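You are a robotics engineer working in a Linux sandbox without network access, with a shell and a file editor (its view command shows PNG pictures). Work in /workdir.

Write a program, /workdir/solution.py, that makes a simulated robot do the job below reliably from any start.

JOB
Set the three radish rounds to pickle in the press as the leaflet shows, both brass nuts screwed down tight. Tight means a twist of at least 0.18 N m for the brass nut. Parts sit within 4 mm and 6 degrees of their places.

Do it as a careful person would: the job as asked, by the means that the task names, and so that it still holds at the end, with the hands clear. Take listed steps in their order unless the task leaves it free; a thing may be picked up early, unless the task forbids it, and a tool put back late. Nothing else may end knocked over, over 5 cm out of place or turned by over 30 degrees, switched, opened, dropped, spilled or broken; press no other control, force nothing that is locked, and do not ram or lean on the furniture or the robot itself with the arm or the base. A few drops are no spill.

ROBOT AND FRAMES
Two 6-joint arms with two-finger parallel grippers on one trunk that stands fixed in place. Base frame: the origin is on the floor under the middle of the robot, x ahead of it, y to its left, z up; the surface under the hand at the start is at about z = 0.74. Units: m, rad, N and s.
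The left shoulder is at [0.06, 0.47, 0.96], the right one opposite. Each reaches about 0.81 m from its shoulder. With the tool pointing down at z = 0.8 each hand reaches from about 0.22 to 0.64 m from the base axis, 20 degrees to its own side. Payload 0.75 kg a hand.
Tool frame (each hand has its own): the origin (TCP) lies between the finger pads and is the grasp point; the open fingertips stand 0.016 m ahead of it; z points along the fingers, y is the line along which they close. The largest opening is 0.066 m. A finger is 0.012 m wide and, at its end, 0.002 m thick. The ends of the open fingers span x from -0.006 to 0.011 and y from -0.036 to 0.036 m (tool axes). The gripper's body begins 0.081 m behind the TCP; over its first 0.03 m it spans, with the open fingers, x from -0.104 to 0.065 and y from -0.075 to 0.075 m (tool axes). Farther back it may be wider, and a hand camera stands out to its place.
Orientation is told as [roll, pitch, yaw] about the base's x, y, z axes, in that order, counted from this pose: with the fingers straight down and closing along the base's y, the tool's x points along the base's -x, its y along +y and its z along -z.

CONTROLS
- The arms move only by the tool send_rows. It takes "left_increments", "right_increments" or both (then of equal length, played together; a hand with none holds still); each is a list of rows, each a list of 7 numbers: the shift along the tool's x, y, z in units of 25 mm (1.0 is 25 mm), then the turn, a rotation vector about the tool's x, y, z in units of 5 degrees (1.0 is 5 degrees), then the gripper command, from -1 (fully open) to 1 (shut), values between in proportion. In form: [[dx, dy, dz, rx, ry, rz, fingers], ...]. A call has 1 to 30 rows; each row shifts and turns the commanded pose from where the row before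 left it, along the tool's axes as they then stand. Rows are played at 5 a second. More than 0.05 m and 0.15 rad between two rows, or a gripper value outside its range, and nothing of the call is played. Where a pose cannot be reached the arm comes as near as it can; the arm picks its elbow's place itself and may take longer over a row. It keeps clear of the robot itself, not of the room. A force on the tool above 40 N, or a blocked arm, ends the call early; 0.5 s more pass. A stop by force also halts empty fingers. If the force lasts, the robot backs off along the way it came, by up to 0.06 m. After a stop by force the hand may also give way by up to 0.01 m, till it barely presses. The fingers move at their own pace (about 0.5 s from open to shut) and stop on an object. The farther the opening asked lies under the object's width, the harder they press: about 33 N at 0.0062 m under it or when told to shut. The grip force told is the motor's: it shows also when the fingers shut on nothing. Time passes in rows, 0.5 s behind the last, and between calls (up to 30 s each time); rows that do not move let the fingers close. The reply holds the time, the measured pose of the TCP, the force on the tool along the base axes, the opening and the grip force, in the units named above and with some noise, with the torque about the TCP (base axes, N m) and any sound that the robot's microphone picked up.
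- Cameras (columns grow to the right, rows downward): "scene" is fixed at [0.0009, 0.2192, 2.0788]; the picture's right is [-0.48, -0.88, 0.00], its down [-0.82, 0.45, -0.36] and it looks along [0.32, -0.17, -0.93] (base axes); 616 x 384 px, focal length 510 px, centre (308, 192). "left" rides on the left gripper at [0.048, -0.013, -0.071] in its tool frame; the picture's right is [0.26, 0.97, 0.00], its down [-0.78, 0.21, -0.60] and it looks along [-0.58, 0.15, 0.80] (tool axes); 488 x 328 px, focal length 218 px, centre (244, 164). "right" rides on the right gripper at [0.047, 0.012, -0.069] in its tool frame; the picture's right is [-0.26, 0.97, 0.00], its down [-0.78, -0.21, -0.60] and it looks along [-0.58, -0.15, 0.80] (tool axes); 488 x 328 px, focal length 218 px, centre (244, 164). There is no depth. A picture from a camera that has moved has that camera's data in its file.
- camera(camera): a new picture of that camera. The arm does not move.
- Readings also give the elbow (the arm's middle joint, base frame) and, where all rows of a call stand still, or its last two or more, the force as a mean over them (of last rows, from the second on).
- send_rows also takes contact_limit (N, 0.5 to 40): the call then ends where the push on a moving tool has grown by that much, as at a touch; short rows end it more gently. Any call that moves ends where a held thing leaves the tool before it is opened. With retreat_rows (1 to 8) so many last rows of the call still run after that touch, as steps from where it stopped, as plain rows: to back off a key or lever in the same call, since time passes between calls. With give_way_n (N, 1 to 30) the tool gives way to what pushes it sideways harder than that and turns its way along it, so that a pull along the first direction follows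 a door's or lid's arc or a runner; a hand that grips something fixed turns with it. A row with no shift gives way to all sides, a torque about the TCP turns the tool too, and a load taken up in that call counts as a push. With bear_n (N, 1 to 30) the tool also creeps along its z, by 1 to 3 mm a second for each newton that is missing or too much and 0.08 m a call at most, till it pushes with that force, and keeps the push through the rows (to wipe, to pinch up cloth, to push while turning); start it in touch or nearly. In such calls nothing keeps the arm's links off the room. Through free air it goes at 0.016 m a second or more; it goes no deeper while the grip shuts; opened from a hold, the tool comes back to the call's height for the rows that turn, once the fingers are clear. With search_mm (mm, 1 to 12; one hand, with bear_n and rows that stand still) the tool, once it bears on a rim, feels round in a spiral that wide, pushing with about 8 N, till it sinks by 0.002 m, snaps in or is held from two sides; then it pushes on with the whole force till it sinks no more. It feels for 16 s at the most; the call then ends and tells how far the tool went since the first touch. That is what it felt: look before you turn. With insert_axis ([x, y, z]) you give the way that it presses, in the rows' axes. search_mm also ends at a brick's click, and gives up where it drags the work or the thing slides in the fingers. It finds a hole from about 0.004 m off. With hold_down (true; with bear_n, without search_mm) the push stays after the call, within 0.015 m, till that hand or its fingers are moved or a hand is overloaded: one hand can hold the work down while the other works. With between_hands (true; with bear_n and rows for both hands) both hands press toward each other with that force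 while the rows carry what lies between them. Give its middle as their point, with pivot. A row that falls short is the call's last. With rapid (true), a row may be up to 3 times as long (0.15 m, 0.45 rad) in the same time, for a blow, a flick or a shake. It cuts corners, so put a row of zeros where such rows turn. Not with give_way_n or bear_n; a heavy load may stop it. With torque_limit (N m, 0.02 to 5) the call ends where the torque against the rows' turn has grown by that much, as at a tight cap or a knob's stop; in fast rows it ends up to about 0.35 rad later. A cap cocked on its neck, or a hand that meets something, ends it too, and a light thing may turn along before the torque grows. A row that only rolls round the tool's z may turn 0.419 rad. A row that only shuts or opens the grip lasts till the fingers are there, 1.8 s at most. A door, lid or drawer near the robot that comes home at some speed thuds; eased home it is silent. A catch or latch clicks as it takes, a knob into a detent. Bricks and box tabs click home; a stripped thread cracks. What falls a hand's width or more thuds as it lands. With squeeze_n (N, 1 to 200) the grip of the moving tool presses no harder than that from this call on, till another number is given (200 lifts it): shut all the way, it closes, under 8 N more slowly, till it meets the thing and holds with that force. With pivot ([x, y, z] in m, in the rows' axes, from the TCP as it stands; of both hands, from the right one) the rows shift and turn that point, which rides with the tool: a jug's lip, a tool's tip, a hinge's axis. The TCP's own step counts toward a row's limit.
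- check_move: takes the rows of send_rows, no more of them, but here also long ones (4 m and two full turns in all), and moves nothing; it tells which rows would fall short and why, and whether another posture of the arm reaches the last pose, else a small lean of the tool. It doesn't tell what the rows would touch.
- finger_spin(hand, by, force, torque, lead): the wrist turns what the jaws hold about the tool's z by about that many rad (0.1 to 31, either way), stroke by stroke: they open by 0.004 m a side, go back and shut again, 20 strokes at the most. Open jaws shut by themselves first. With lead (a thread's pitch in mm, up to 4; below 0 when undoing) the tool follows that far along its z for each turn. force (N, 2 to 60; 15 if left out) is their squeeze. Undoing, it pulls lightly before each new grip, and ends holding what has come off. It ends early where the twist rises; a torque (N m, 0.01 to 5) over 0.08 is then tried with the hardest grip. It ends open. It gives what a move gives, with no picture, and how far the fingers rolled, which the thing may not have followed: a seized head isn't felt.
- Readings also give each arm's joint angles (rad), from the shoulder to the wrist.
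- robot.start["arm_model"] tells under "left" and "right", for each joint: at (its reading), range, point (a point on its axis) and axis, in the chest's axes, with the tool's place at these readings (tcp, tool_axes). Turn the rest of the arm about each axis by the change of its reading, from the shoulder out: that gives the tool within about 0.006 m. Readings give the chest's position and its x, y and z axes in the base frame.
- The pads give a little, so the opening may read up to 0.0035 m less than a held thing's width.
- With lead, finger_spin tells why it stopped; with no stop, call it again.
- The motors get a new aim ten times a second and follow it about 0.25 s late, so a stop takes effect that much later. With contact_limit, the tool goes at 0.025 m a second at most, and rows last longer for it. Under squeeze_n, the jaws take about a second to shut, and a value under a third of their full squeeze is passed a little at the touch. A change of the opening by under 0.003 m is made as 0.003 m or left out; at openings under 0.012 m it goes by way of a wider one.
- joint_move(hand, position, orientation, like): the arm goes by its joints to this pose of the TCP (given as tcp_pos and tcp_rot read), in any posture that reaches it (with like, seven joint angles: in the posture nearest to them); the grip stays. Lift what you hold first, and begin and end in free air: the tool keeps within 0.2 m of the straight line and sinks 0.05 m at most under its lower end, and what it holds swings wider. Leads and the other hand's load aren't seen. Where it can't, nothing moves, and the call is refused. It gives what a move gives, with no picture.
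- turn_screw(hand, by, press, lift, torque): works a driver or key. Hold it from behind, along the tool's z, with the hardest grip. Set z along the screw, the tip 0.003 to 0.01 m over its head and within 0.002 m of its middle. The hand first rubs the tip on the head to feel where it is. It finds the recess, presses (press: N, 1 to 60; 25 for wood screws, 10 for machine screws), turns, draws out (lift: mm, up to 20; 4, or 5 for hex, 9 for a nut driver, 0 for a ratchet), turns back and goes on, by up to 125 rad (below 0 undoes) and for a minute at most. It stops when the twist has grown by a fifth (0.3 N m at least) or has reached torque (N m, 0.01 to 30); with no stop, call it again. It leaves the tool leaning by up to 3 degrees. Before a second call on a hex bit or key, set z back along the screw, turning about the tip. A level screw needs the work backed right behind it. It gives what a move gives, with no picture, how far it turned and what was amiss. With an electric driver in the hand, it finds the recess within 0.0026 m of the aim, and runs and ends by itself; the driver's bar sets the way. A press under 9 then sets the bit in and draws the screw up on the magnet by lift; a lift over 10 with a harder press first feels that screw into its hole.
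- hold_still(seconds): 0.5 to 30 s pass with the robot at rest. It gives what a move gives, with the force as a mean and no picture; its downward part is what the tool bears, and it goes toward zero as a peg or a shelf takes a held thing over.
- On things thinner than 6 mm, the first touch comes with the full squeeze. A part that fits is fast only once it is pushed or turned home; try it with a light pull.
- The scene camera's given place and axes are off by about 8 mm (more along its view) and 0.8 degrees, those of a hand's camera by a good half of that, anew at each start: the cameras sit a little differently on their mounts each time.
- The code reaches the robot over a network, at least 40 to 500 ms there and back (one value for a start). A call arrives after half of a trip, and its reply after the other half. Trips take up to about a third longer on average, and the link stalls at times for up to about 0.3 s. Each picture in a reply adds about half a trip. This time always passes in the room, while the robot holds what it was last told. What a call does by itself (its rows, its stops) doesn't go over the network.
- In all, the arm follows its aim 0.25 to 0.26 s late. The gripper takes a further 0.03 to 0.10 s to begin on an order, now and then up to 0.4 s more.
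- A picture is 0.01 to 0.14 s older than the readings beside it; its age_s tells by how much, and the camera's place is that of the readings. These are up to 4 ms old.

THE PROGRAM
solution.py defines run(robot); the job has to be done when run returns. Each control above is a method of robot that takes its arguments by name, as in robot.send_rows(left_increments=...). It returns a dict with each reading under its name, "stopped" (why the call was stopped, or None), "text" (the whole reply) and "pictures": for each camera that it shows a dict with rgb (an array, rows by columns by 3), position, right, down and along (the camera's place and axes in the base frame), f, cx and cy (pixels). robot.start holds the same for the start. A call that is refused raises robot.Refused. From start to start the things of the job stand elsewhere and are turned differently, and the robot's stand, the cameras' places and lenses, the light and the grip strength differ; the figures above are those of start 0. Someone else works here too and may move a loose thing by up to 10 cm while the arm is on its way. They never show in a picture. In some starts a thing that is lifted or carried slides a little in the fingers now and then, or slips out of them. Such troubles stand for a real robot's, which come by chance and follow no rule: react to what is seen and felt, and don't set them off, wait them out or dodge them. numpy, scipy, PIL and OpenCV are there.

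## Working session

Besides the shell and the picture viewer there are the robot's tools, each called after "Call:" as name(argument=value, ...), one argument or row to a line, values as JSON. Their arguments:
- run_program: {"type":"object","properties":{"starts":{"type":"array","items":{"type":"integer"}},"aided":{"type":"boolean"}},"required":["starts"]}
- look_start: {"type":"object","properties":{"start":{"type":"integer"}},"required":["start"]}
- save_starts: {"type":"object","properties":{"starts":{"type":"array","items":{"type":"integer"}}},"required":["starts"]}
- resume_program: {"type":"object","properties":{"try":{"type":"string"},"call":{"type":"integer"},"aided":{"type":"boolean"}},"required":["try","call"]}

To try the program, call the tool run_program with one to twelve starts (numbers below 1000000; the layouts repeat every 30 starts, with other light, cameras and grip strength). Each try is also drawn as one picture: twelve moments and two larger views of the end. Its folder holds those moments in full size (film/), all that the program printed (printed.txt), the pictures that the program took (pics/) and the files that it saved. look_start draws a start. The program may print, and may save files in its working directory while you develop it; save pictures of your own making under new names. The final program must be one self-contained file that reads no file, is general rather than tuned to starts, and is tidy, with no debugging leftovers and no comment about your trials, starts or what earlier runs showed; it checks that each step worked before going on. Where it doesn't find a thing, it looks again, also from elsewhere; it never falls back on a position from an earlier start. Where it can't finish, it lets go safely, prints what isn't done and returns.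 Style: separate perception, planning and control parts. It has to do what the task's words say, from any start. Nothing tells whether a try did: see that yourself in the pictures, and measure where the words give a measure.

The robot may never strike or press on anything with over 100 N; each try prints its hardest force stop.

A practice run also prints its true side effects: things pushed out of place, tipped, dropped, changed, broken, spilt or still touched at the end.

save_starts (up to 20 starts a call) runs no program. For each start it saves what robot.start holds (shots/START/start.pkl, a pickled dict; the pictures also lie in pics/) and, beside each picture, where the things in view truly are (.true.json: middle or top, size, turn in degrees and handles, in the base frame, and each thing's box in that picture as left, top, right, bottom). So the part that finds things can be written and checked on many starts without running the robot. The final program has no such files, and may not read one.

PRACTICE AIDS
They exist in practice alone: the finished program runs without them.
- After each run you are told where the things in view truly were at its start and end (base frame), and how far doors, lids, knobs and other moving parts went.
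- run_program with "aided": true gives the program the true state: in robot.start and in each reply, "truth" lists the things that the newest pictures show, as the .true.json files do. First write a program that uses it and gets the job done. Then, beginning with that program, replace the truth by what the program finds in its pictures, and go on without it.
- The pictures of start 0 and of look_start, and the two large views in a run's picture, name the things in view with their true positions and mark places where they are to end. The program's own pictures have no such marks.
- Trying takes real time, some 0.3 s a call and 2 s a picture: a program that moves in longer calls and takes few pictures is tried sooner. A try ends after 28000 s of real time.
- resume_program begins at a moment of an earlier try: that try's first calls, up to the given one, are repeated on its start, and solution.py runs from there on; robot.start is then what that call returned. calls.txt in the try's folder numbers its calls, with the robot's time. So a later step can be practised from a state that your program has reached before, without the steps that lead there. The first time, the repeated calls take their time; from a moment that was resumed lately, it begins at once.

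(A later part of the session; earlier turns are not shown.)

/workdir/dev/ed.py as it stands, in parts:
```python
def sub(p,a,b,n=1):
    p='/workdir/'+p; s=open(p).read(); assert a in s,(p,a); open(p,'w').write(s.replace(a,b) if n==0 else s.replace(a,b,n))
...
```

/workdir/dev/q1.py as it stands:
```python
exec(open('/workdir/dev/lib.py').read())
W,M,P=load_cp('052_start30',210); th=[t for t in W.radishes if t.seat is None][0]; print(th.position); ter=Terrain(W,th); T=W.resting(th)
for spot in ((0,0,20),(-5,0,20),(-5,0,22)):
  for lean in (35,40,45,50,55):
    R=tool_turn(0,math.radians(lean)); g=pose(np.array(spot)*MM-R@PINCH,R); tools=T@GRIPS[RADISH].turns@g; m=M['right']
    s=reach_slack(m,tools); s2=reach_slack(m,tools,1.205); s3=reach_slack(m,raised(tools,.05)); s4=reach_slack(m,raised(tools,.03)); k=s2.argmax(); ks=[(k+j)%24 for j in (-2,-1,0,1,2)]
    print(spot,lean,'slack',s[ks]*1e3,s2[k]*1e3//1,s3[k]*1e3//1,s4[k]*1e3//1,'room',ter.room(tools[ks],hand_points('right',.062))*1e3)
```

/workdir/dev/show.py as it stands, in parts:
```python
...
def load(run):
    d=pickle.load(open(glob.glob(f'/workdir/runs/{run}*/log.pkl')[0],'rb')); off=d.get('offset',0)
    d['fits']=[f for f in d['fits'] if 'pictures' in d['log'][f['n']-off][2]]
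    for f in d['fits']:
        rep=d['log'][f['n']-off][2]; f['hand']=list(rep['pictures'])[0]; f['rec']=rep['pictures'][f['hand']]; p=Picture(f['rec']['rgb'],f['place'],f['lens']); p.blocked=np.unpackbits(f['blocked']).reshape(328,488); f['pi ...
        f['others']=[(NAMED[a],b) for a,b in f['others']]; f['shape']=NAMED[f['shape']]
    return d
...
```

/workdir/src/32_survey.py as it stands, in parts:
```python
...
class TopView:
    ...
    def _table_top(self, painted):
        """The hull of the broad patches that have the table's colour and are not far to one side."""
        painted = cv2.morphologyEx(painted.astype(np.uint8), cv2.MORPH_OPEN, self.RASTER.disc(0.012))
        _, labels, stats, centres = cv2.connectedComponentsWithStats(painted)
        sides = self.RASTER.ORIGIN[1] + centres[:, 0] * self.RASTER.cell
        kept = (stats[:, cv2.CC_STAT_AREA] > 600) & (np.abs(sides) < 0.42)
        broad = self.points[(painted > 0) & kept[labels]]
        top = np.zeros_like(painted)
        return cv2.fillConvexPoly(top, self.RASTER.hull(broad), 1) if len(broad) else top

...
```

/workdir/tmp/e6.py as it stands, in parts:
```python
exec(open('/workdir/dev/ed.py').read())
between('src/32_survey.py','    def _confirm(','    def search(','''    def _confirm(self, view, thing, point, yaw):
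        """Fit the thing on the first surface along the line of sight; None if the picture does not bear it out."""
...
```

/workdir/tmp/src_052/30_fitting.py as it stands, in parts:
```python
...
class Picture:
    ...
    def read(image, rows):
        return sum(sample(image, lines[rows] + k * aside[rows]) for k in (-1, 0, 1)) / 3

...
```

View /workdir/tmp/a.png

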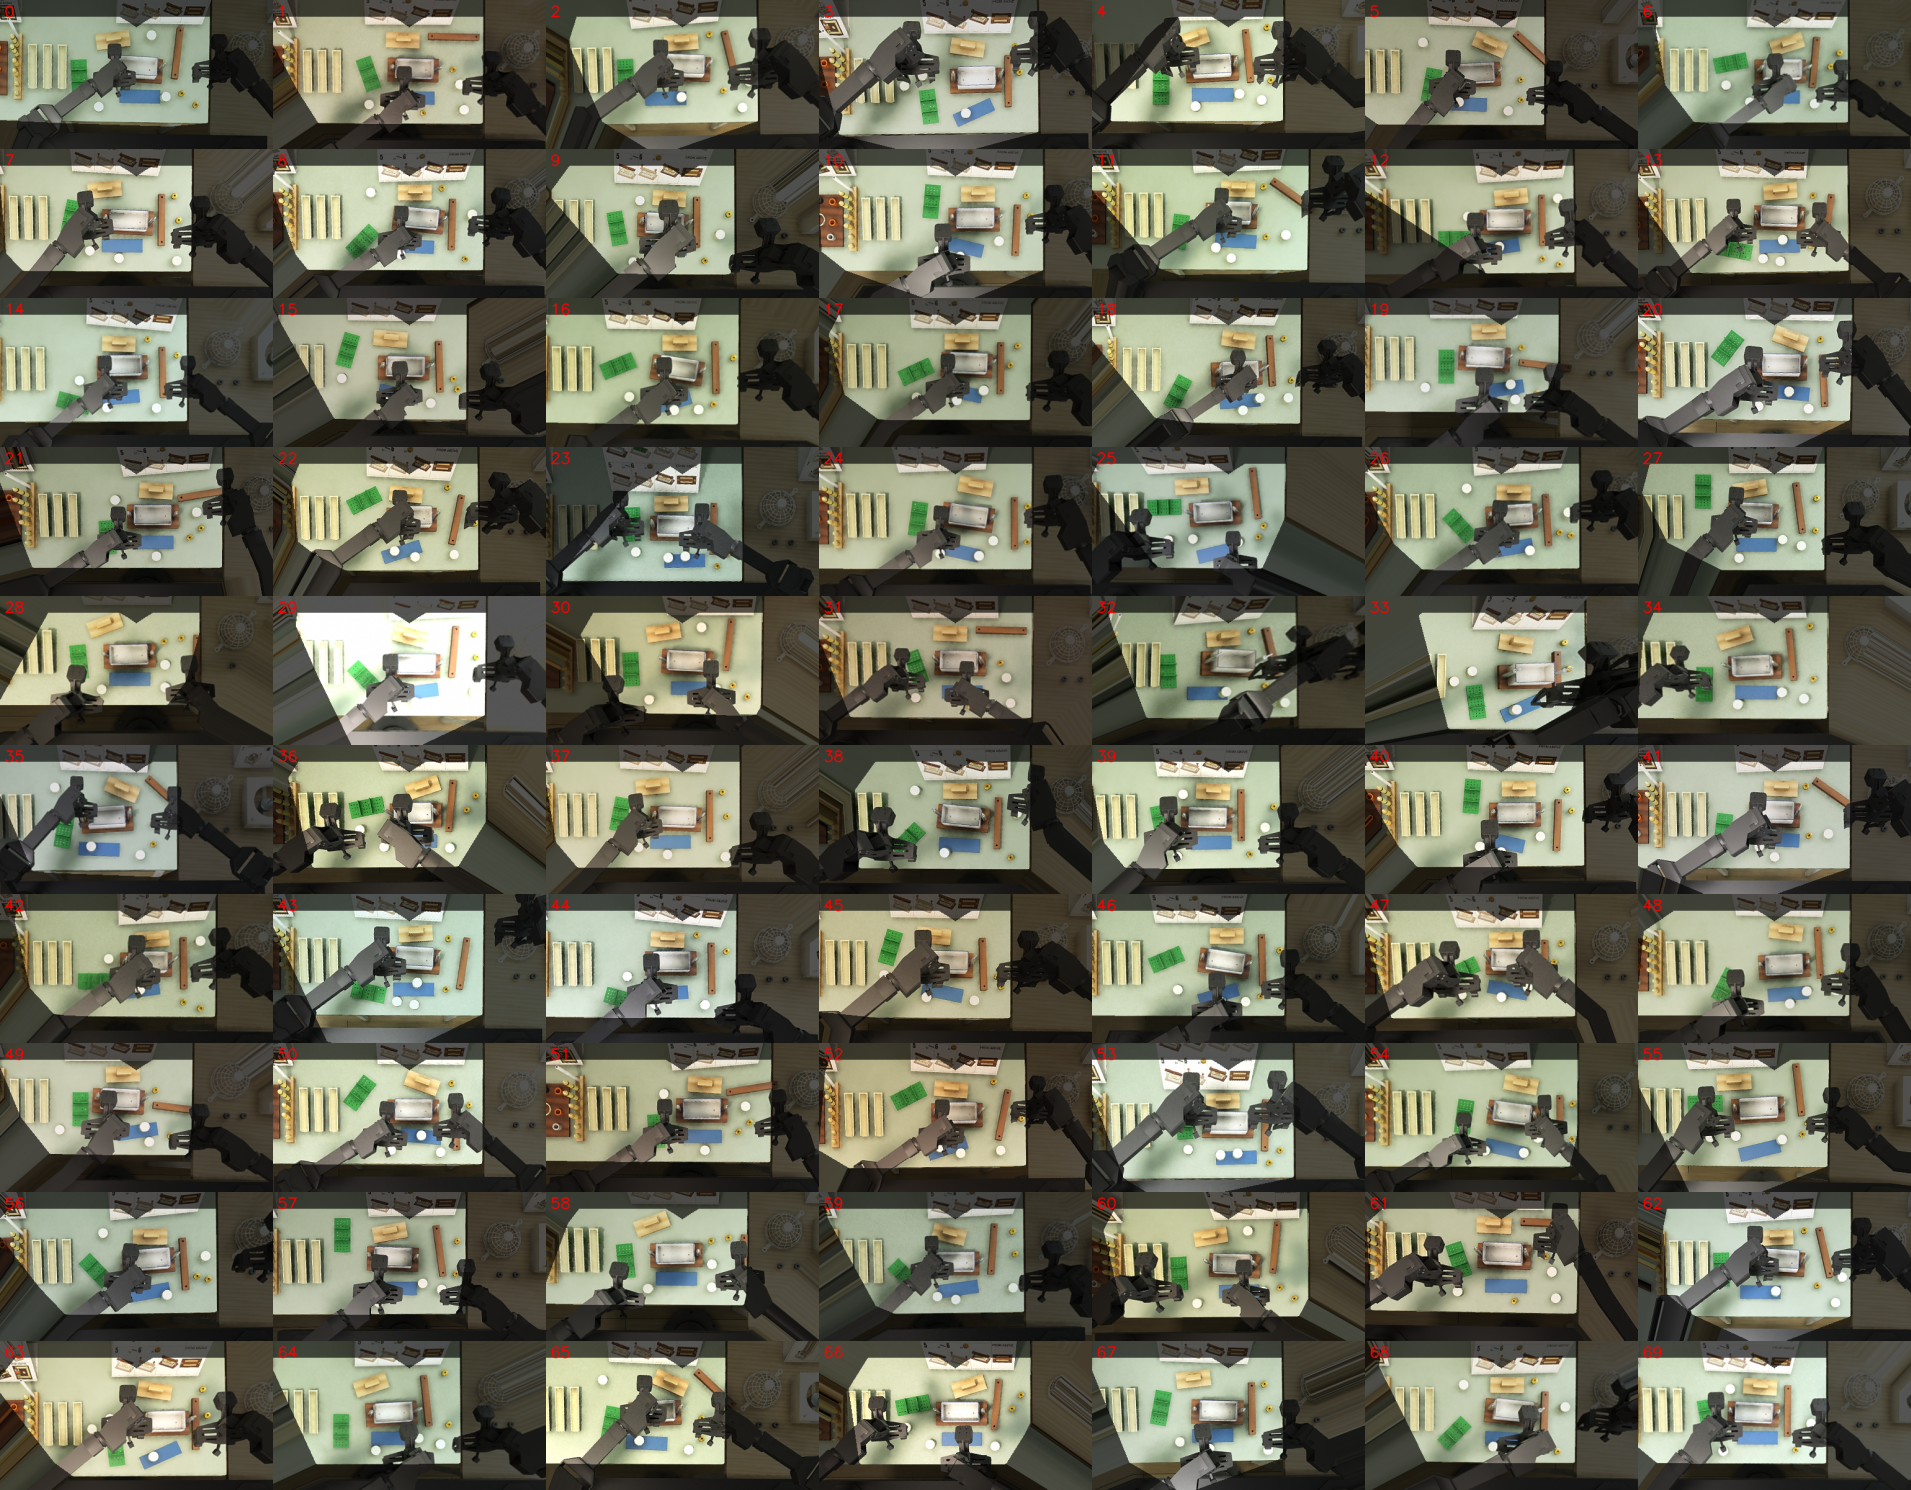

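```bash
cd /workdir; cat > tmp/e.py <<'E'
exec(open('/workdir/dev/ed.py').read())
f='src/32_survey.py'
sub(f,"that have the table's colour and are not far to one side.","that have the table's colour, without those of the next table.")
sub(f,"(np.abs(sides) < 0.42)","(sides > -0.42)")
E
python tmp/e.py; cat src/50_arm.py src/41_room.py; python dev/q1.py
```

```text
# ======================================================================================
# Control: a soft arm with friction in its joints
# ======================================================================================

Contact = namedtuple("Contact", "tool moment")


class Arm:
    """Moves one tool to true poses, making up for joint offsets, sag and friction."""

    FRICTION = 2.6  # the upward force that the joints' friction feigns on the way down, at the most

    def __init__(self, robot, hand):
        self.robot, self.hand, self.model = robot, hand, ArmModel(hand)
        self.trim = np.zeros(6)  # what the joints have lately lacked in free air
        self.fingers, self.shot = -1.0, None
        self.load = self.hold = None  # the thing in the fingers, and its pose along the tool's axes
        self._read(robot.start)
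        self.command = read_pose(robot.start, hand)

    def _call(self, control, **arguments):
        try:
            self._read(control(**arguments))
        except self.robot.Refused as refusal:
            self._anchor()
            raise Setback(f"the {self.hand} arm refused a move ({refusal})") from None

    def _read(self, reply):
        self.reply = reply
        self.joints = joints_for(self.hand, read_pose(reply, self.hand))
        self.opening = reply[self.hand + "_opening"]
        self.borne, self.moment = reply[self.hand + "_ft_force"][2], np.array(reply[self.hand + "_moment"])

    @property
    def true_joints(self):
        return self.joints + self.model.offsets

    @property
    def tool(self):
        return self.model.tool(self.joints)

    def _anchor(self):
        """After a stop the robot holds the arm where it stands, and goes on from there."""
        self.command = self._aim(self.true_joints, 0)

    def _aim(self, wanted, way):
        """The command that brings the joints to these true angles, as they move this way."""
        reach = np.linalg.norm((wrist_of(forward(self.hand, wanted)) - SHOULDER[self.hand])[:2])
        sag = np.array([0, 42 * reach, 8, 0, 0, 0]) * 1e-3
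        friction = np.array([4, 23 * reach, 5.5, 1, 1, 3.5]) * 1e-3
        aim = wanted - self.model.offsets - sag + way * friction + self.trim
        aim[2] = max(aim[2], 0.3)
        return forward(self.hand, aim)

    def _play(self, commands, **options):
        rows = []
        for target in commands:
            step = difference(self.command, target)
            count = max(1, math.ceil(np.linalg.norm(step[:3]) / 0.048),
                        math.ceil(np.linalg.norm(step[3:]) / 0.145))
            start = self.command
            for k in range(1, count + 1):
                waypoint = blend(start, target, k / count)
                step = difference(self.command, waypoint)
                rows.append([*map(float, step[:3] / 0.025), *map(float, np.degrees(step[3:]) / 5),
                             self.fingers])
                self.command = waypoint
        for first in range(0, len(rows), 30):
            self._call(self.robot.send_rows, **{self.hand + "_increments": rows[first:first + 30]}, **options)
            if self.reply["stopped"] or "out of reach" in self.reply["text"]:
                self._anchor()
                raise Setback(f"the {self.hand} arm stopped short ({self.reply['stopped']})")

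    def press(self, path, start=None):
        """Aim through true joint angles, whatever holds the arm back; tells which way each went."""
        previous, way, commands = self.true_joints if start is None else start, np.zeros(6), []
        for wanted in path:
            change = np.where(np.abs(wanted - previous) > 1.5e-3, wanted - previous, 0.0)
            way, previous = np.where(change != 0, np.sign(change), way), previous + change
            commands.append(self._aim(wanted, way))
        self._play(commands)
        return way

    def _learn(self, wanted, way):
        lack = np.clip(wanted - self.true_joints, -0.015, 0.015)
        self.trim = np.clip(self.trim + np.where(way == 0, 0.2, 0.35) * lack, -0.02, 0.02)

    def follow(self, path):
        """Go through true joint angles in free air, and learn from what the joints lack at the end."""
        self._learn(path[-1], self.press(path))

    def move(self, goal, pace=0.015):
        self.follow(straight_path(self.hand, self.tool, goal, pace))

    def push(self, goal, pace=0.015, start=None):
        self.press(straight_path(self.hand, self.tool if start is None else start, goal, pace))

    def _big_joints(self, goal):
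        """Joint angles for a goal nearby; the shoulder is not turned by less than it sticks."""
        wanted = joints_for(self.hand, goal)
        if abs(wanted[0] - self.true_joints[0]) < 0.0035:
            wanted[0] = self.true_joints[0]
        return wanted

    def _pointing(self, joints, goal):
        """The same big joints, with the wrist bent so that the tool is plumb with the goal."""
        wrist = wrist_of(forward(self.hand, joints))
        across = (goal[:2, 3] - wrist[:2]) / HAND_LENGTH
        axis = np.r_[across, -math.sqrt(1 - across @ across)]
        R = rot_exp(np.cross(goal[:3, 2], axis)) @ goal[:3, :3]
        return joints_for(self.hand, pose(wrist + HAND_LENGTH * axis, R))

    def nudge(self, goal):
        """A short step. The big joints stick, so the smaller ones do their last millimetres."""
        now, wanted = self.true_joints, self._big_joints(goal)
        kept = np.r_[wanted[0], now[1:]]
        lever = (wrist_of(forward(self.hand, kept + 1e-4 * np.eye(6)[2]))
                 - wrist_of(forward(self.hand, kept))) / 1e-4
        gap = wrist_of(goal) - wrist_of(forward(self.hand, kept))
        bend = gap[2] / lever[2] if abs(gap[2]) > 0.0015 else 0.0
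        if np.linalg.norm(gap - bend * lever) < 0.0025 and abs(gap[2]) < 0.007:
            wanted[1:3] = now[1:3] + [0, bend]
        wanted = self._pointing(wanted, goal)
        self.follow([now + 0.7 * (wanted - now), wanted])

    def miss(self, goal):
        """How far the tool is off sideways, in height and in its turn about the vertical."""
        gap = self.tool[:3, 3] - goal[:3, 3]
        return np.linalg.norm(gap[:2]), gap[2], rot_log(self.tool[:3, :3] @ goal[:3, :3].T)[2]

    def settle(self, goal, within, height=0.003, turn=0.012, rounds=6):
        for _ in range(rounds):
            aside, above, twist = self.miss(goal)
            if aside < within and abs(above) < height and abs(twist) < turn:
                break
            self.nudge(goal)

    def descend(self, goal, stride=0.008, tipping=np.inf, gently=True):
        """Down till something bears or tips the tool, and no farther than goal; tells of a contact."""
        level, last = self.tool[2, 3], self.true_joints
        while level > goal[2, 3] + 0.001:
            step, before = min(stride, level - goal[2, 3]), self.tool[2, 3]
            level -= step
            wanted = self._pointing(self._big_joints(raised(goal, level - goal[2, 3])), goal)
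            way = self.press([last + share * (wanted - last) for share in (0.45, 0.85, 1.0)], last)
            last, stalled = wanted, before - self.tool[2, 3] < 0.65 * step
            if (self.borne > self.FRICTION * (1.3 if stalled and gently else 2.6)
                    or self.tool[2, 3] - level > 0.012 or np.linalg.norm(self.moment[:2]) > tipping):
                contact = Contact(self.tool, self.moment)
                self.relax()
                return contact
            if self.borne < self.FRICTION or not stalled:
                self._learn(wanted, way)
        return None

    def land(self, goal, stride, beyond=0.012, gently=True):
        """Down onto whatever lies at about the goal; tells how high over the goal that is."""
        contact = self.descend(raised(goal, -beyond), stride, gently=gently)
        return (contact.tool if contact else self.tool)[2, 3] - goal[2, 3]

    def relax(self):
        """Take the command back to where the tool is, so that it no longer pushes."""
        rest = self._aim(self.true_joints, 0)
        self._play([blend(self.command, rest, share) for share in (0.5, 1.0)])

    def jump(self, goal):
        """Go by the robot's own joint move, which also sets the command anew."""
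        aim = joints_for(self.hand, goal) - self.model.offsets
        command = forward(self.hand, aim)
        angles = Rotation.from_matrix(command[:3, :3] @ POINTING_DOWN).as_euler("xyz")
        self._call(self.robot.joint_move, hand=self.hand, position=command[:3, 3].tolist(),
                   orientation=angles.tolist(), like=np.insert(aim, 2, 0.0).tolist())
        self.command, self.trim = command, np.zeros(6)

    def roll(self, angle, pace=0.4, **options):
        """Turn the hand clockwise about its own axis; tells whether it was stopped."""
        count, before = math.ceil(abs(angle) / pace), self.rolled
        rows = [[0.0] * 5 + [math.degrees(angle / count) / 5, self.fingers]] * count
        self._call(self.robot.send_rows, **{self.hand + "_increments": rows}, **options)
        stopped = bool(self.reply["stopped"])
        self.command = self.command @ turn_pose(self.rolled - before if stopped else angle)
        return stopped

    @property
    def rolled(self):
        """How far the hand stands clockwise of the middle of its range."""
        return SIDE[self.hand] * self.joints[5]

    def set_fingers(self, opening, **options):
        fingers = float(np.clip(1 - 2 * opening / FULL_OPENING, -1, 1))
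        if fingers != self.fingers:
            self.fingers = fingers
            self._play([self.command], **options)

    def shoot(self):
        record = self.robot.camera(camera=self.hand)["pictures"][self.hand]
        joints = joints_for(self.hand, told_place(record) @ inverse(CAMERA_MOUNT[self.hand]))
        self.shot = Shot(self.hand, record["rgb"], told_lens(record), joints, self.opening)
        return self.shot

    def blank_picture(self):
        """The camera's lens and what the fingers now cover, for planning a view."""
        return self.model.picture(self.shot._replace(opening=self.opening))


# ======================================================================================
# Planning: the room that a hand needs
# ======================================================================================

def box_points(low, high, spacing):
    """Points on the faces of a box."""
    axes = [np.linspace(a, b, 2 + int((b - a) / spacing)) for a, b in zip(low, high)]
    points = np.array(list(itertools.product(*axes)))
    return points[((points == low) | (points == high)).any(1)]


@functools.lru_cache(maxsize=None)
def hand_points(hand, opening):
    """Points on a hand, in its tool frame; all but the fingers are taken a little too large."""
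    points = []
    for behind_tip in (0, 5, 10, 16, 22, 29, 36, 44, 53, 62, 72):
        flare = max(behind_tip - 44, 0) * 0.4
        for x in np.linspace(-4 - 0.172 * behind_tip - flare, 9 + 0.243 * behind_tip + flare / 4, 4):
            for y in opening / MM / 2 + np.array([0, min(1.7 + 0.455 * behind_tip, 24)]):
                points += [(x, y, 16 - behind_tip), (x, -y, 16 - behind_tip)]
    camera_y = CAMERA_MOUNT[hand][1, 3] / MM
    rail = box_points((-32, -79, -100), (32, 79, -66), 13)
    camera = box_points((34, camera_y - 16, -100), (66, camera_y + 16, -54), 13)
    housing = box_points((-119, -29, -139), (-32, 29, -80), 15)
    wrist = [circle(84, 14)[0] - depth * UP for depth in range(115, 220, 20)]
    return np.vstack([points, rail, camera, housing, *wrist]) * MM


def underside_points(shape):
    half = shape.size / 2
    if not shape.symmetry:
        return np.vstack([circle(shape.size[0], 16)[0], circle(half[0], 6)[0]])
    return box_points((-half[0], -half[1], 0), (half[0], half[1], 0), 0.009)


def moving_points(arm):
    """Points on the open hand and under what it holds."""
    points = hand_points(arm.hand, FULL_OPENING)
    return np.vstack([points, apply(arm.hold, underside_points(arm.load.shape))]) if arm.load else points


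class Terrain:
    """The heights of all that stands on the table, but for some excluded things."""

    RASTER = Raster(0.001)
    MARGINS = (0.0, 0.002, 0.004, 0.007, 0.012)

    def __init__(self, world, *excluded):
        solids = [apply(T, corners) for shape, T in world.others(*excluded)
                  for corners in shape.footprints]
        heights = np.full(self.RASTER.shape, TABLE_Z, np.float32)
        for corners in sorted(solids, key=lambda corners: corners[:, 2].max()):
            cv2.fillConvexPoly(heights, self.RASTER.hull(corners), corners[:, 2].max())
        self.heights = np.maximum(heights, self.RASTER.resampled(world.clutter))
        self.bare = self.RASTER.resampled(world.bare) > 0
        self.layers = [cv2.dilate(self.heights, self.RASTER.disc(m)) for m in self.MARGINS]

    def reserve(self, points):
        """Nothing is to be put down within the hull of these points."""
        self.bare = cv2.fillConvexPoly(self.bare.astype(np.uint8), self.RASTER.hull(points), 0) > 0

    def room(self, tools, points):
        """For each tool pose, the widest margin that its points keep; below 0 if they collide."""
        placed = apply_all(tools, points)
        cells = self.RASTER.cells(placed)
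        cleared = sum((placed[..., 2] > layer[cells]).all(1) for layer in self.layers)
        return np.r_[-1.0, self.MARGINS][cleared]

    def crowding(self, shape, poses, margin):
        """For each pose of a thing, how much of it lacks this margin of free, level ground."""
        free = (self.bare & (np.abs(self.heights - poses[0, 2, 3]) < 0.003)).astype(np.uint8)
        gaps = cv2.distanceTransform(free, cv2.DIST_L2, 3) * self.RASTER.cell
        cells = self.RASTER.cells(apply_all(poses, underside_points(shape)))
        return np.maximum(1 - gaps[cells] / margin, 0).sum(1)


def route(model, terrain, points, start, goal, pace):
    """Joint angles that lead from start to goal, up and over whatever lies between."""
    for level in np.arange(min(start[2, 3], goal[2, 3]), 1.1, 0.015):
        ends = [T if T[2, 3] >= level else within_reach(model, raised(T, level - T[2, 3]))
                for T in (start, goal)]
        first, last = joints_for(model.hand, np.array(ends))
        joints = np.linspace(first, last, 40)
        room = terrain.room(raised(forward(model.hand, joints), -0.018), points)
        if room.min() >= Terrain.MARGINS[-1] and stand_gap(model, joints).min() > 0:
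            break
    path = joint_path(first, last, pace)
    if ends[0] is not start:
        path = straight_path(model.hand, start, ends[0], 0.6 * pace) + path
    if ends[1] is not goal:
        path += straight_path(model.hand, ends[1], goal, 0.6 * pace)
    return path


def vantage(world, arm, thing, near, focus):
    """The tool pose, turned like near and not far from it, that tells best where the thing is.

    The focus is the pose, along the thing's axes, that matters the most.
    """
    offsets = np.array(list(itertools.product(*[np.arange(-0.12, 0.13, 0.03)] * 2, (0.02, 0.045, 0.08, 0.13))))
    tools = shifted(near, offsets)
    room = Terrain(world, arm.load).room(raised(tools, -0.015), moving_points(arm))
    usable = (reach_slack(arm.model, tools) > 0.01) & (room >= Terrain.MARGINS[-1])
    picture, shape = arm.blank_picture(), thing.shape
    stiffness = np.linalg.inv(resting_doubt(shape, 6, 4))

    def cost(k):
        picture.place = tools[k] @ arm.model.mount
        others = world.others(thing, arm.load) + ([(arm.load.shape, tools[k] @ arm.hold)] if arm.load else [])
        index = telling_edges(picture, shape, thing.pose, others)
        if len(index) < 20:
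            return np.inf
        J = edge_jacobian(picture, thing.pose, shape.point[index],
                          edge_frames(picture, shape, thing.pose, index)[1])
        variance = np.diag(carried(np.linalg.inv(J.T @ J / 9 + stiffness), np.eye(4), focus))
        doubt = math.sqrt(variance[:2].sum() + bool(shape.symmetry) * variance[5] * 0.1 ** 2)
        return doubt + 0.012 * np.linalg.norm(offsets[k] - 0.035 * UP) + 0.05 / len(index)

    return tools[min(np.flatnonzero(usable), key=cost)] if usable.any() else raised(near, 0.045)
[ 0.67 -0.08  0.74]
(0, 0, 20) 35 slack [-238.79 -238.6  -238.68 -239.04 -239.67] -194.0 -180.0 -204.0 room [-1000. -1000. -1000. -1000. -1000.]
(0, 0, 20) 40 slack [-268.01 -230.69 -109.7  -147.74 -268.81] -65.0 -15.0 -48.0 room [12. 12. 12. 12.  7.]
(0, 0, 20) 45 slack [-288.75  -93.57  -34.36  -58.88 -227.07] 10.0 64.0 28.0 room [12. 12. 12. 12.  7.]
(0, 0, 20) 50 slack [-269.15  -47.03    3.17  -18.16 -131.39] 48.0 107.0 68.0 room [12. 12. 12. 12.  7.]
(0, 0, 20) 55 slack [ -26.03   -0.89    0.61  -99.52 -332.78] 45.0 93.0 68.0 room [    4.    12.    12.     7. -1000.]
(-5, 0, 20) 35 slack [-238.6  -238.4  -238.49 -238.86 -239.5 ] -194.0 -180.0 -204.0 room [-1000. -1000. -1000. -1000. -1000.]
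(-5, 0, 20) 40 slack [-268.4  -141.7   -65.99  -95.64 -269.25] -21.0 27.0 -6.0 room [12. 12. 12. 12.  7.]
(-5, 0, 20) 45 slack [-289.27  -59.37   -5.33  -28.06 -158.58] 39.0 93.0 56.0 room [12. 12. 12. 12.  7.]
(-5, 0, 20) 50 slack [-194.44  -21.29   26.71    6.19  -98.51] 62.0 97.0 81.0 room [12. 12. 12. 12. 12.]
(-5, 0, 20) 55 slack [  -4.29  -10.7    21.56  -74.18 -333.41] 66.0 87.0 78.0 room [    4.     7.     7.    12. -1000.]
(-5, 0, 22) 35 slack [-236.23 -236.05 -236.13 -236.47 -237.08] -192.0 -179.0 -201.0 room [-1000. -1000. -1000. -1000. -1000.]
(-5, 0, 22) 40 slack [-265.18 -136.79  -61.61  -91.11 -265.98] -17.0 30.0 -3.0 room [12. 12. 12. 12.  7.]
(-5, 0, 22) 45 slack [-286.    -54.8    -0.92  -23.59 -153.22] 44.0 96.0 60.0 room [12. 12. 12. 12.  7.]
(-5, 0, 22) 50 slack [-188.28  -16.65   31.26   10.77  -93.53] 63.0 98.0 83.0 room [12. 12. 12. 12. 12.]
(-5, 0, 22) 55 slack [   0.51   -9.75   26.31  -69.16 -330.18] 69.0 88.0 79.0 room [    4.     7.     7.    12. -1000.]
```

```bash
cd /workdir; cat src/62_fitting_in.py; sed -n 1,90p src/21_robot.py
```

```text
# ======================================================================================
# Control: putting parts in their seats
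# ======================================================================================

STUD_TIP, THREAD_LENGTH = 0.012, 0.008  # above a seated nut: the stud's tip, and its first thread
TIP_GAP = 0.004  # the hand turns so much higher than it would hold a seated nut, to clear the bar
BAR_TIP, BAR_DIP = 0.025, 0.013  # how far the bar is tipped, and goes down on its first stud
STROKE = 1.5 * math.pi
TIGHT = 0.18
TIPPING = 0.18  # a moment about a level axis beyond this is not the joints' friction


def seated(bench, arm, local):
    """The pose of the tool at which its load has this pose along the tub's axes."""
    return bench.world.tub.pose @ local @ inverse(arm.hold)


def line_up(bench, arm, local, height, focus):
    """Hold the load so high over its pose along the tub's axes, by sight."""
    bench.look(arm, bench.world.tub, raised(seated(bench, arm, local), height), focus)
    bench.travel(arm, raised(seated(bench, arm, local), height + 0.004))
    for _ in range(2):
        bench.look_again(arm, bench.world.tub, 0.5)
        arm.settle(raised(seated(bench, arm, local), height), 0.001, turn=0.007)


def lower_in(bench, arm, seat, local):
    """Down to just over the seat. A part that catches is lifted, and shifted away from that side."""
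    tub, offset = bench.world.tub, np.zeros(3)
    for corner in itertools.islice(itertools.cycle(circle(2, 4)[0] @ rot_z(math.pi / 4)), 7):
        goal = seated(bench, arm, shifted(local, offset))
        contact = (arm.descend(raised(goal, seat.entry - 0.004), 0.004, TIPPING)
                   or arm.descend(raised(goal, 0.008), tipping=TIPPING))
        if not contact or contact.tool[2, 3] < goal[2, 3] + 0.006:
            return
        away = np.cross(contact.moment, UP) @ tub.pose[:3, :3]
        away = np.sign(away) * (np.abs(away) > 0.09)
        offset = np.clip(0.6 * offset + 0.0011 * (away if away.any() else corner), -0.002, 0.002)
        rise(arm, 0.007)
        bench.look_again(arm, tub, 0.5)
        goal = seated(bench, arm, shifted(local, offset))
        arm.settle(raised(goal, min(arm.miss(goal)[1], seat.entry + 0.007)), 0.001, turn=0.007)
    raise Setback(f"the {arm.load.shape.name} does not go in")


def touch_down(arm, goal):
    """The last millimetres; the touch pushes the tool aside, which is made good before letting go."""
    arm.settle(raised(goal, arm.miss(goal)[1]), 0.001, 0.01, rounds=3)
    height = arm.land(goal, 0.004)
    if not -0.011 < height < 0.006:
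        raise Setback(f"the {arm.load.shape.name} does not come to rest at the right height")
    arm.settle(raised(goal, height + 0.001), 0.0012, 0.003, rounds=4)


def leave(bench, arm, seat, gap):
    """Let go of the load in its seat."""
    thing = arm.load
    depth = release(arm, gap)
    bench.world.put(thing, seat.pose)
    rise(arm, depth + seat.entry + 0.01)


def centre(bench, plan):
    """Slide a round that lies in the tub, but off its seat, to the middle of the bay."""
    thing, arm, tub = plan.thing, bench.use(plan.hand), bench.world.tub
    offset = plan.press[:3, 3] - thing.position
    bench.inspect(arm, thing, raised(plan.press, 0.045), spread(5, 0.2))
    if not fills(thing, plan.seat):
        thing.attempts += 1
        press = pose(thing.position + offset, plan.press[:3, :3])
        bench.travel(arm, raised(press, 0.03))
        rub(arm, thing, press, (tub.pose @ plan.seat.pose - thing.pose)[:3, 3] * [1, 1, 0])
        bench.world.lay_flat(thing)
        bench.world.put(thing, inverse(tub.pose) @ thing.pose)
        bench.inspect(arm, thing, arm.tool, spread(np.array([4, 4, 0.2]), 0.05))


def put_in_tub(bench, arm, seat, local):
    """The walls guide a broad part, but a round lies free in its bay and is measured there."""
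    thing = arm.load
    line_up(bench, arm, local, seat.entry + 0.007, local)
    lower_in(bench, arm, seat, local)
    if thing.shape is RADISH:
        bench.picture(arm)
    touch_down(arm, seated(bench, arm, local))
    leave(bench, arm, seat, 0.005)
    if thing.shape is RADISH:
        thing.attempts += 1
        bench.inspect(arm, thing, arm.tool, spread(np.array([2, 2, 0.2]), 0.05))


def probes(step, rings):
    """Offsets to try in turn: none at first, then round ever wider rings."""
    yield from (np.zeros(3), np.zeros(3))
    for ring in range(1, rings + 1):
        yield from circle(2 * ring * step, 6 * ring)[0]


def hole_heights(bench, arm):
    """How far the two holes of the held bar stand above the tops of the studs, by sight."""
    bench.picture(arm, widths=(1.0, 2.5))
    bar = inverse(bench.world.tub.pose) @ arm.load.pose
    return [(bar @ post)[2, 3] - TUB.size[2] for post in POST_PLACES]


def bar_goal(bench, arm, local, height, tip=0.0, swing=0.0):
    """The pose of the tool with the bar so high over its seat, tipped and swung about its near hole."""
    turn = POST_PLACES[0] @ pose(rotation=rot_z(swing) @ rot_y(-tip)) @ inverse(POST_PLACES[0])
    return raised(seated(bench, arm, local @ turn), height)


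def onto_near_stud(bench, arm, seat, local):
    """Lower the tipped bar on and round the stud; tells the pose at which its hole has taken it."""
    for offset in probes(0.002, 2):
        goal = bar_goal(bench, arm, shifted(local, offset), seat.entry, BAR_TIP)
        arm.settle(raised(goal, 0.005), 0.001, turn=0.005)
        arm.descend(raised(goal, -BAR_DIP), stride=0.006)
        if hole_heights(bench, arm)[0] < -0.005:
            return shifted(local, offset)
        rise(arm, 0.008)
    raise Setback("the bar does not go on the first post")


def onto_far_stud(bench, arm, seat, local):
    """While the far end rests on its stud, it is swung to and fro and borne down on at once."""
    sweeps = [(0.016, 0.0), (0.028, 0.0), (0.022, 0.001), (-0.022, -0.001)]
    near, far = hole_heights(bench, arm)
    while far > -0.005:
        if not sweeps or reach_slack(arm.model, arm.tool) < -0.02:
            raise Setback("the bar does not go on the second post")
        width, along = sweeps.pop(0)
        tips = np.linspace((far - near) / (2 * POST_X * MM), 0.01, 24)
        swings = width * np.sin(np.linspace(0, 2 * math.pi, len(tips)))
        arm.press([joints_for(arm.hand, bar_goal(bench, arm, shifted(local, [along, 0, 0]),
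                                                 seat.entry - BAR_DIP, *turn))
                   for turn in zip(tips, swings)])
        near, far = hole_heights(bench, arm)


def put_on_posts(bench, arm, seat, local):
    """The hole between the fingers takes its stud first. A bar that fails leaves the way it came."""
    tipped_bar = inverse(bench.world.tub.pose) @ bar_goal(bench, arm, local, 0.0, BAR_TIP) @ arm.hold
    line_up(bench, arm, tipped_bar, seat.entry + 0.005, raised(local @ POST_PLACES[0], seat.entry))
    clear = raised(arm.tool, 0.005)
    try:
        local = onto_near_stud(bench, arm, seat, local)
        onto_far_stud(bench, arm, seat, local)
        if arm.land(seated(bench, arm, local), 0.006) > 0.005:
            raise Setback("the bar does not come down on the plate")
    except Setback:
        arm.move(clear, 0.006)
        raise
    leave(bench, arm, seat, 0.014)


def tap(arm, goal, gently):
    """Down onto the stud; tells how high over the goal the nut stops, still upright in the fingers."""
    arm.settle(raised(goal, STUD_TIP + 0.004), 0.001, 0.002)
    height = arm.land(goal, 0.003 if gently else 0.004, 0.008, gently)
    picture = arm.model.picture(arm.shoot())
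    if height < 0.001 or tilt_in_hand(picture, NUT, arm.tool @ pose(PINCH), arm.tool @ arm.hold) > 0.35:
        raise Setback("the nut has tipped in the fingers")
    return height


def find_stud(arm, goal):
    """Feel the stud's tip beside the goal, then tap on and round the goal till the nut sinks lower."""
    aside = 0.005 * goal[:3, 1]
    tip = tap(arm, shifted(goal, aside), gently=True)
    for offset in (np.zeros(3), -aside, *probes(0.003, 2)):
        rise(arm, 0.008)
        height = tap(arm, shifted(goal, offset), gently=False)
        if height < tip - 0.009:
            break
        if height < tip - 0.0035:
            return
        tip = max(tip, height)
    raise Setback("the nut does not go on its stud")


def regrip(arm, axis, squeeze, on_pad=0.0):
    """Let go of the nut, turn the hand back and take hold again, so far along the pads."""
    arm.set_fingers(GRIPS[NUT].width + 0.012)
    arm.roll(-STROKE / 2 - arm.rolled)
    goal = pose(axis, tool_turn(yaw_of(arm.tool) + math.pi)) @ pose((-on_pad, 0, 0))
    arm.settle(goal, 0.0015, 0.0015, rounds=4)
    arm.set_fingers(0.0, squeeze_n=squeeze)
    if abs(arm.opening - GRIPS[NUT].width) > 0.004:
        raise Setback("the nut is not between the fingers")


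def wring(arm):
    """Turn in small steps till the pads have slipped over a lobe; tells the twist that the nut has held."""
    start, twists, held = arm.tool, [], 0.0
    while len(twists) < 26 and held < 1.8 * TIGHT and arm.miss(start)[0] < 0.003:
        arm.roll(0.025)
        twists.append(arm.moment[2])
        held = max(held, sum(twists[-3:]) / 3)
    return held


def run_down(arm, level):
    """Spin the nut with a grip that slips before the tub would turn, then tighten it.

    The twist that is read includes friction, so a narrow pass has to be repeated.
    """
    axis, twists = np.r_[arm.tool[:2, 3], level], []
    for _ in range(18):
        if twists or arm.roll(STROKE / 2 - arm.rolled, pace=0.17, torque_limit=0.1):
            regrip(arm, axis, 200, PINCH[0])
            twists = [twist for twist in (*twists, wring(arm)) if twist > TIGHT]
            if max(twists, default=0) > (1.8 - 0.2 * len(twists)) * TIGHT:
                return
        else:
            axis[:2] = (axis[:2] + arm.tool[:2, 3]) / 2
        if not twists:
            regrip(arm, axis, 19)
    raise Setback("the nut does not get tight")


def tighten(bench, arm, seat, level):
    """A nut that may have taken the thread is never pulled up, whatever goes wrong."""
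    nut = arm.load
    try:
        run_down(arm, level)
    except Setback:
        release(arm, 0.012)
        bench.world.put(nut, raised(seat.pose, THREAD_LENGTH))
        raise
    leave(bench, arm, seat, 0.012)


def screw_on(bench, arm, seat, local):
    line_up(bench, arm, local, STUD_TIP + 0.005, raised(local, seat.entry))
    find_stud(arm, seated(bench, arm, local))
    tighten(bench, arm, seat, arm.tool[2, 3] - THREAD_LENGTH + TIP_GAP)


def screw_further(bench, plan):
    """Go on with a nut that was left on its stud."""
    arm, tub = bench.use(plan.hand), bench.world.tub
    local = raised(inverse(tub.pose) @ plan.target @ plan.grip, TIP_GAP)
    goal = approach(bench, arm, tub, local, depth_of(NUT, plan.grip) + STUD_TIP + 0.008)
    plan.thing.seat = None
    grasp(arm, goal, GRIPS[NUT], plan.opening)
    arm.load, arm.hold = plan.thing, inverse(plan.grip)
    tighten(bench, arm, plan.seat, goal[2, 3])


def install(bench, carry):
    """Pick a part up and put it in its seat."""
    tub, seat = bench.world.tub, carry.seat
    local = inverse(tub.pose) @ carry.target
    if seat.shape in BROAD:
        arm = bench.use(carry.hand)
        arm.set_fingers(FULL_OPENING)
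        bench.look(arm, tub, raised(carry.target @ carry.grip, seat.entry), local)
    fitting = {BAR: put_on_posts, NUT: screw_on}.get(seat.shape, put_in_tub)
    fitting(bench, pick(bench, carry), seat, local)


# ======================================================================================
# Models: the arms, the grippers and their cameras
# ======================================================================================

SIDE = {"left": -1.0, "right": 1.0}
SHOULDER = {hand: np.array([0.06, -0.47 * side, 0.96]) for hand, side in SIDE.items()}
UPPER_ARM, ELBOW_SET, FOREARM, HAND_LENGTH = 0.3, 0.06, 0.3, 0.2
POINTING_DOWN = np.diag([-1.0, 1.0, -1.0])
FULL_OPENING = 0.066
FINGERTIP = 0.016


def camera_mount(position_mm, right, along):
    right, along = unit(right), unit(along)
    down = unit(np.cross(along, right))
    return pose(np.array(position_mm) * MM, np.c_[np.cross(down, along), down, along])


CAMERA_MOUNT = {
    "left": camera_mount((48.0, -12.8, -71.6), (0.256, 0.967, 0), (-0.577, 0.153, 0.803)),
    "right": camera_mount((48.0, 12.8, -71.6), (-0.256, 0.967, 0), (-0.577, -0.153, 0.803)),
}

# Two convex hulls that cover a finger; y counts outward from its pad.
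FINGER_HULLS = [
    np.array([[8, 1.5, 19.4], [-3.2, 1.5, 19.4], [26, 1.5, -55], [26, 23, -55],
              [-16, 1.5, -55], [-16, 23, -55]]) * MM,
    np.array([[-3, 4, -15], [-2, 22, -26], [25, 2, -46], [27, 25, -46], [29, 2, -51],
              [29, 21, -70], [-29, 8, -53], [-30, 26, -66]]) * MM,
]
# The robot keeps the hand, taken as these balls (middle and radius), off its own stand.
HAND_BALLS = np.array([[0, 31, -9, 30], [0, -31, -9, 30], [0, 34, -65, 48], [0, -34, -65, 48],
                       [-84, 0, -123, 43], [55, 0, -87, 19]]) * MM
STAND_FRONT, STAND_TOP = 0.177, 0.833


def forward(hand, q):
    """Pose of the tool at the six joint angles, or at a stack of them."""
    s, q = SIDE[hand], np.moveaxis(q, -1, 0)
    R = rot_z(s * q[0]) @ rot_y(q[1])
    position = SHOULDER[hand] + R @ [ELBOW_SET, 0.0, UPPER_ARM]
    R = R @ rot_y(q[2])
    position = position + FOREARM * R[..., 2]
    R = R @ rot_z(s * q[3]) @ rot_y(q[4]) @ rot_z(s * q[5])
    return pose(position + HAND_LENGTH * R[..., 2], R)


def wrist_of(T):
    return T[..., :3, 3] - HAND_LENGTH * T[..., :3, 2]


def joints_for(hand, T):
    """Joint angles for one pose or a stack of poses; beyond reach the arm is straight."""
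    x, y, z = np.moveaxis(wrist_of(T) - SHOULDER[hand], -1, 0)
    upper, offset = math.hypot(UPPER_ARM, ELBOW_SET), math.atan2(ELBOW_SET, UPPER_ARM)
    cosine = (x * x + y * y + z * z - upper ** 2 - FOREARM ** 2) / (2 * upper * FOREARM)
    bend = np.arccos(np.clip(cosine, -1, 1))
    q1 = np.arctan2(y, x)
    q2 = (np.arctan2(np.hypot(x, y), z) - offset
          - np.arctan2(FOREARM * np.sin(bend), upper + FOREARM * np.cos(bend)))
    q3 = bend + offset
    c1, s1, c2, s2 = np.cos(q1), np.sin(q1), np.cos(q2 + q3), np.sin(q2 + q3)
    M = matrices([[c1 * c2, s1 * c2, -s2], [-s1, c1, 0 * c1], [c1 * s2, s1 * s2, c2]]) @ T[..., :3, :3]
    q4 = np.arctan2(M[..., 1, 2], M[..., 0, 2])
    q5 = np.arccos(np.clip(M[..., 2, 2], -1, 1))
    q6 = np.arctan2(M[..., 2, 1], -M[..., 2, 0])
    s = SIDE[hand]
    return np.stack([s * q1, q2, q3, s * q4, q5, s * q6], axis=-1)


def read_pose(reply, hand):
    turn = Rotation.from_euler("xyz", reply[hand + "_tcp_rot"]).as_matrix()
    return pose(reply[hand + "_tcp_pos"], turn @ POINTING_DOWN)


def finger_shape(opening):
    """Three edges of each finger that stand against the background, in the tool frame."""
    shape = Shape("fingers", 0)
    run = np.linspace(3, 32, 14)[:, None]
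    for side in (-1, 1):
        pad = side * (opening / MM / 2 + 1.57)
        front, back = np.array([7.83, pad - side * 0.75, 19.4]), np.array([-3.18, pad, 19.4])
        for points, way, outward in (
                (front + run * [0.243, side * 0.299, -1], (0.243, side * 0.299, -1), (1, side, 0.3)),
                (back + run * [-0.172, 0, -1], (-0.172, 0, -1), (-1, -side, 0.3)),
                (back + np.linspace(2, 9, 6)[:, None] * [1, 0, 0], (1, 0, 0), (0, -side, 1))):
            shape.line(points, unit(way), -UP, unit(outward), "dark", MARK)
    return shape.finish()
```

```bash
cd /workdir; python - <<'E'
import pickle
d=pickle.load(open('shots/0/start.pkl','rb'))
m=d['arm_model']['right']
print(m.keys() if isinstance(m,dict) else m)
for j in m['joints']: print(j)
E
cat dev/p1.py; grep -n "symmetry" src/20_parts.py
```

```text
dict_keys(['at', 'range', 'point', 'axis', 'slides', 'tcp', 'tool_axes'])
exec(open('/workdir/dev/lib.py').read())
from lay import layout
def true_world(s):
    W=World(); R=TopView.RASTER; c=np.zeros(R.shape,np.uint8); pts=R.points(0)
    for t in layout(s):
        T=flat_pose(*t['centre'][:2],math.radians(t['yaw']),t['centre'][2]-t['size'][2]/2)
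        if t['name'] in SH:
            th=next((x for x in W.things if x.shape is SH[t['name']] and x.pose is None),None)
            if th: th.pose=T; T[2,3]=TABLE_Z+(0.006 if T[2,3]>.7445 else 0.003 if T[2,3]>.7415 else 0)
        else: cv2.fillConvexPoly(c,R.hull(apply(T,np.array([[1,1,0],[1,-1,0],[-1,1,0],[-1,-1,0]])*(np.array(t['size'])/2+.006))),1)
    c[(pts[...,0]>.715)&(np.abs(pts[...,1]+.02)<.19)]=1
    d=cv2.distanceTransform(c,cv2.DIST_L2,3)*R.cell
    W.clutter=c*(TABLE_Z+.06+np.where(pts[...,0]>.7,1.4,.3)*d); W.bare=(c==0)&(pts[...,0]>.25); return W
def lean_of(G): return round(math.degrees(math.asin(G[2,0]*-1)))
def play(s,seed=0,shake=False):
    W=true_world(s); rng=np.random.default_rng(seed+s); M={h:ArmModel(h) for h in SIDE}
    for m in M.values(): m.errors[:6]=rng.normal(size=6)*np.radians([1,.8,1,3,2,3])
    P=Planner(W,M); out=[]; t0=time.time(); W.tub.pose[2,3]=TABLE_Z; W.place(W.tub,W.tub.pose)
    def do(m):
        if isinstance(m,Carry):
            out.append(f"{m.thing.shape.name[:3]}{'' if m.seat else '>'}{m.hand[0].upper()}{lean_of(m.grip)}({m.merit:.1f})"); m.thing.pose=m.target
            if m.seat: m.thing.seat=inverse(W.tub.pose)@m.target
            else: m.thing.stopovers+=1
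        elif isinstance(m,Slide): out.append(f"slide-{m.thing.shape.name[:3]}{m.hand[0].upper()}{round(math.degrees(math.acos(-m.press[2,2])))}{(m.shift[:2]*100).round().astype(int)}"); m.thing.pose=shifted(m.thing.pose,m.shift)
        else:
            out.append(f"drag{m.hand[0].upper()}{lean_of(m.grip)}{(m.shift[:2]*1e3).round().astype(int)}"); a=(W.tub.pose@m.post)[:3,3]+m.shift; b=(W.tub.pose@inverse(m.post))[:3,3]; u=unit(a-b)*np.sign(m.post[0,3])
            W.place(W.tub,flat_pose(*(a-u*m.post[0,3])[:2],math.atan2(u[1],u[0])))
    for st in [GRID_SEAT,*RADISH_SEATS,PLATE_SEAT,BAR_SEAT,*NUT_SEATS]:
        for k in range(14):
            ths=P.candidates(st)
            if shake and k==0:
                t=ths[0]; te=Terrain(W,t); c=shifted(flat_pose(*t.position[:2],yaw_of(t.pose)),np.c_[rng.uniform(-.07,.07,(200,2)),np.zeros(200)]); c=c[(te.crowding(t.shape,c,.005)==0)&(c[:,0,3]<.68)]
                if len(c): t.pose=c[0]
            m=P.next_move(st)
            if m is None: out.append('FAIL:'+st.name); t=ths[0]; t.seat=st.pose; t.pose=W.tub.pose@st.pose; break
            do(m)
            if getattr(m,'seat',None): break
        else: out.append('LOOP')
    print(s,*out,f'{time.time()-t0:.0f}s',flush=True)
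if __name__=='__main__':
    for s in eval(sys.argv[1]): play(s,shake=len(sys.argv)>2)
48:    def __init__(self, name, symmetry, lobed=False):
50:        self.symmetry = symmetry  # turn about z that leaves it the same; 0 if it is round
163:def toppled_nut_shape(name, symmetry, T):
165:    shape = Shape(name, symmetry, lobed=True)Traceback (most recent call last):
  File "<stdin>", line 5, in <module>
KeyError: 'joints'
```

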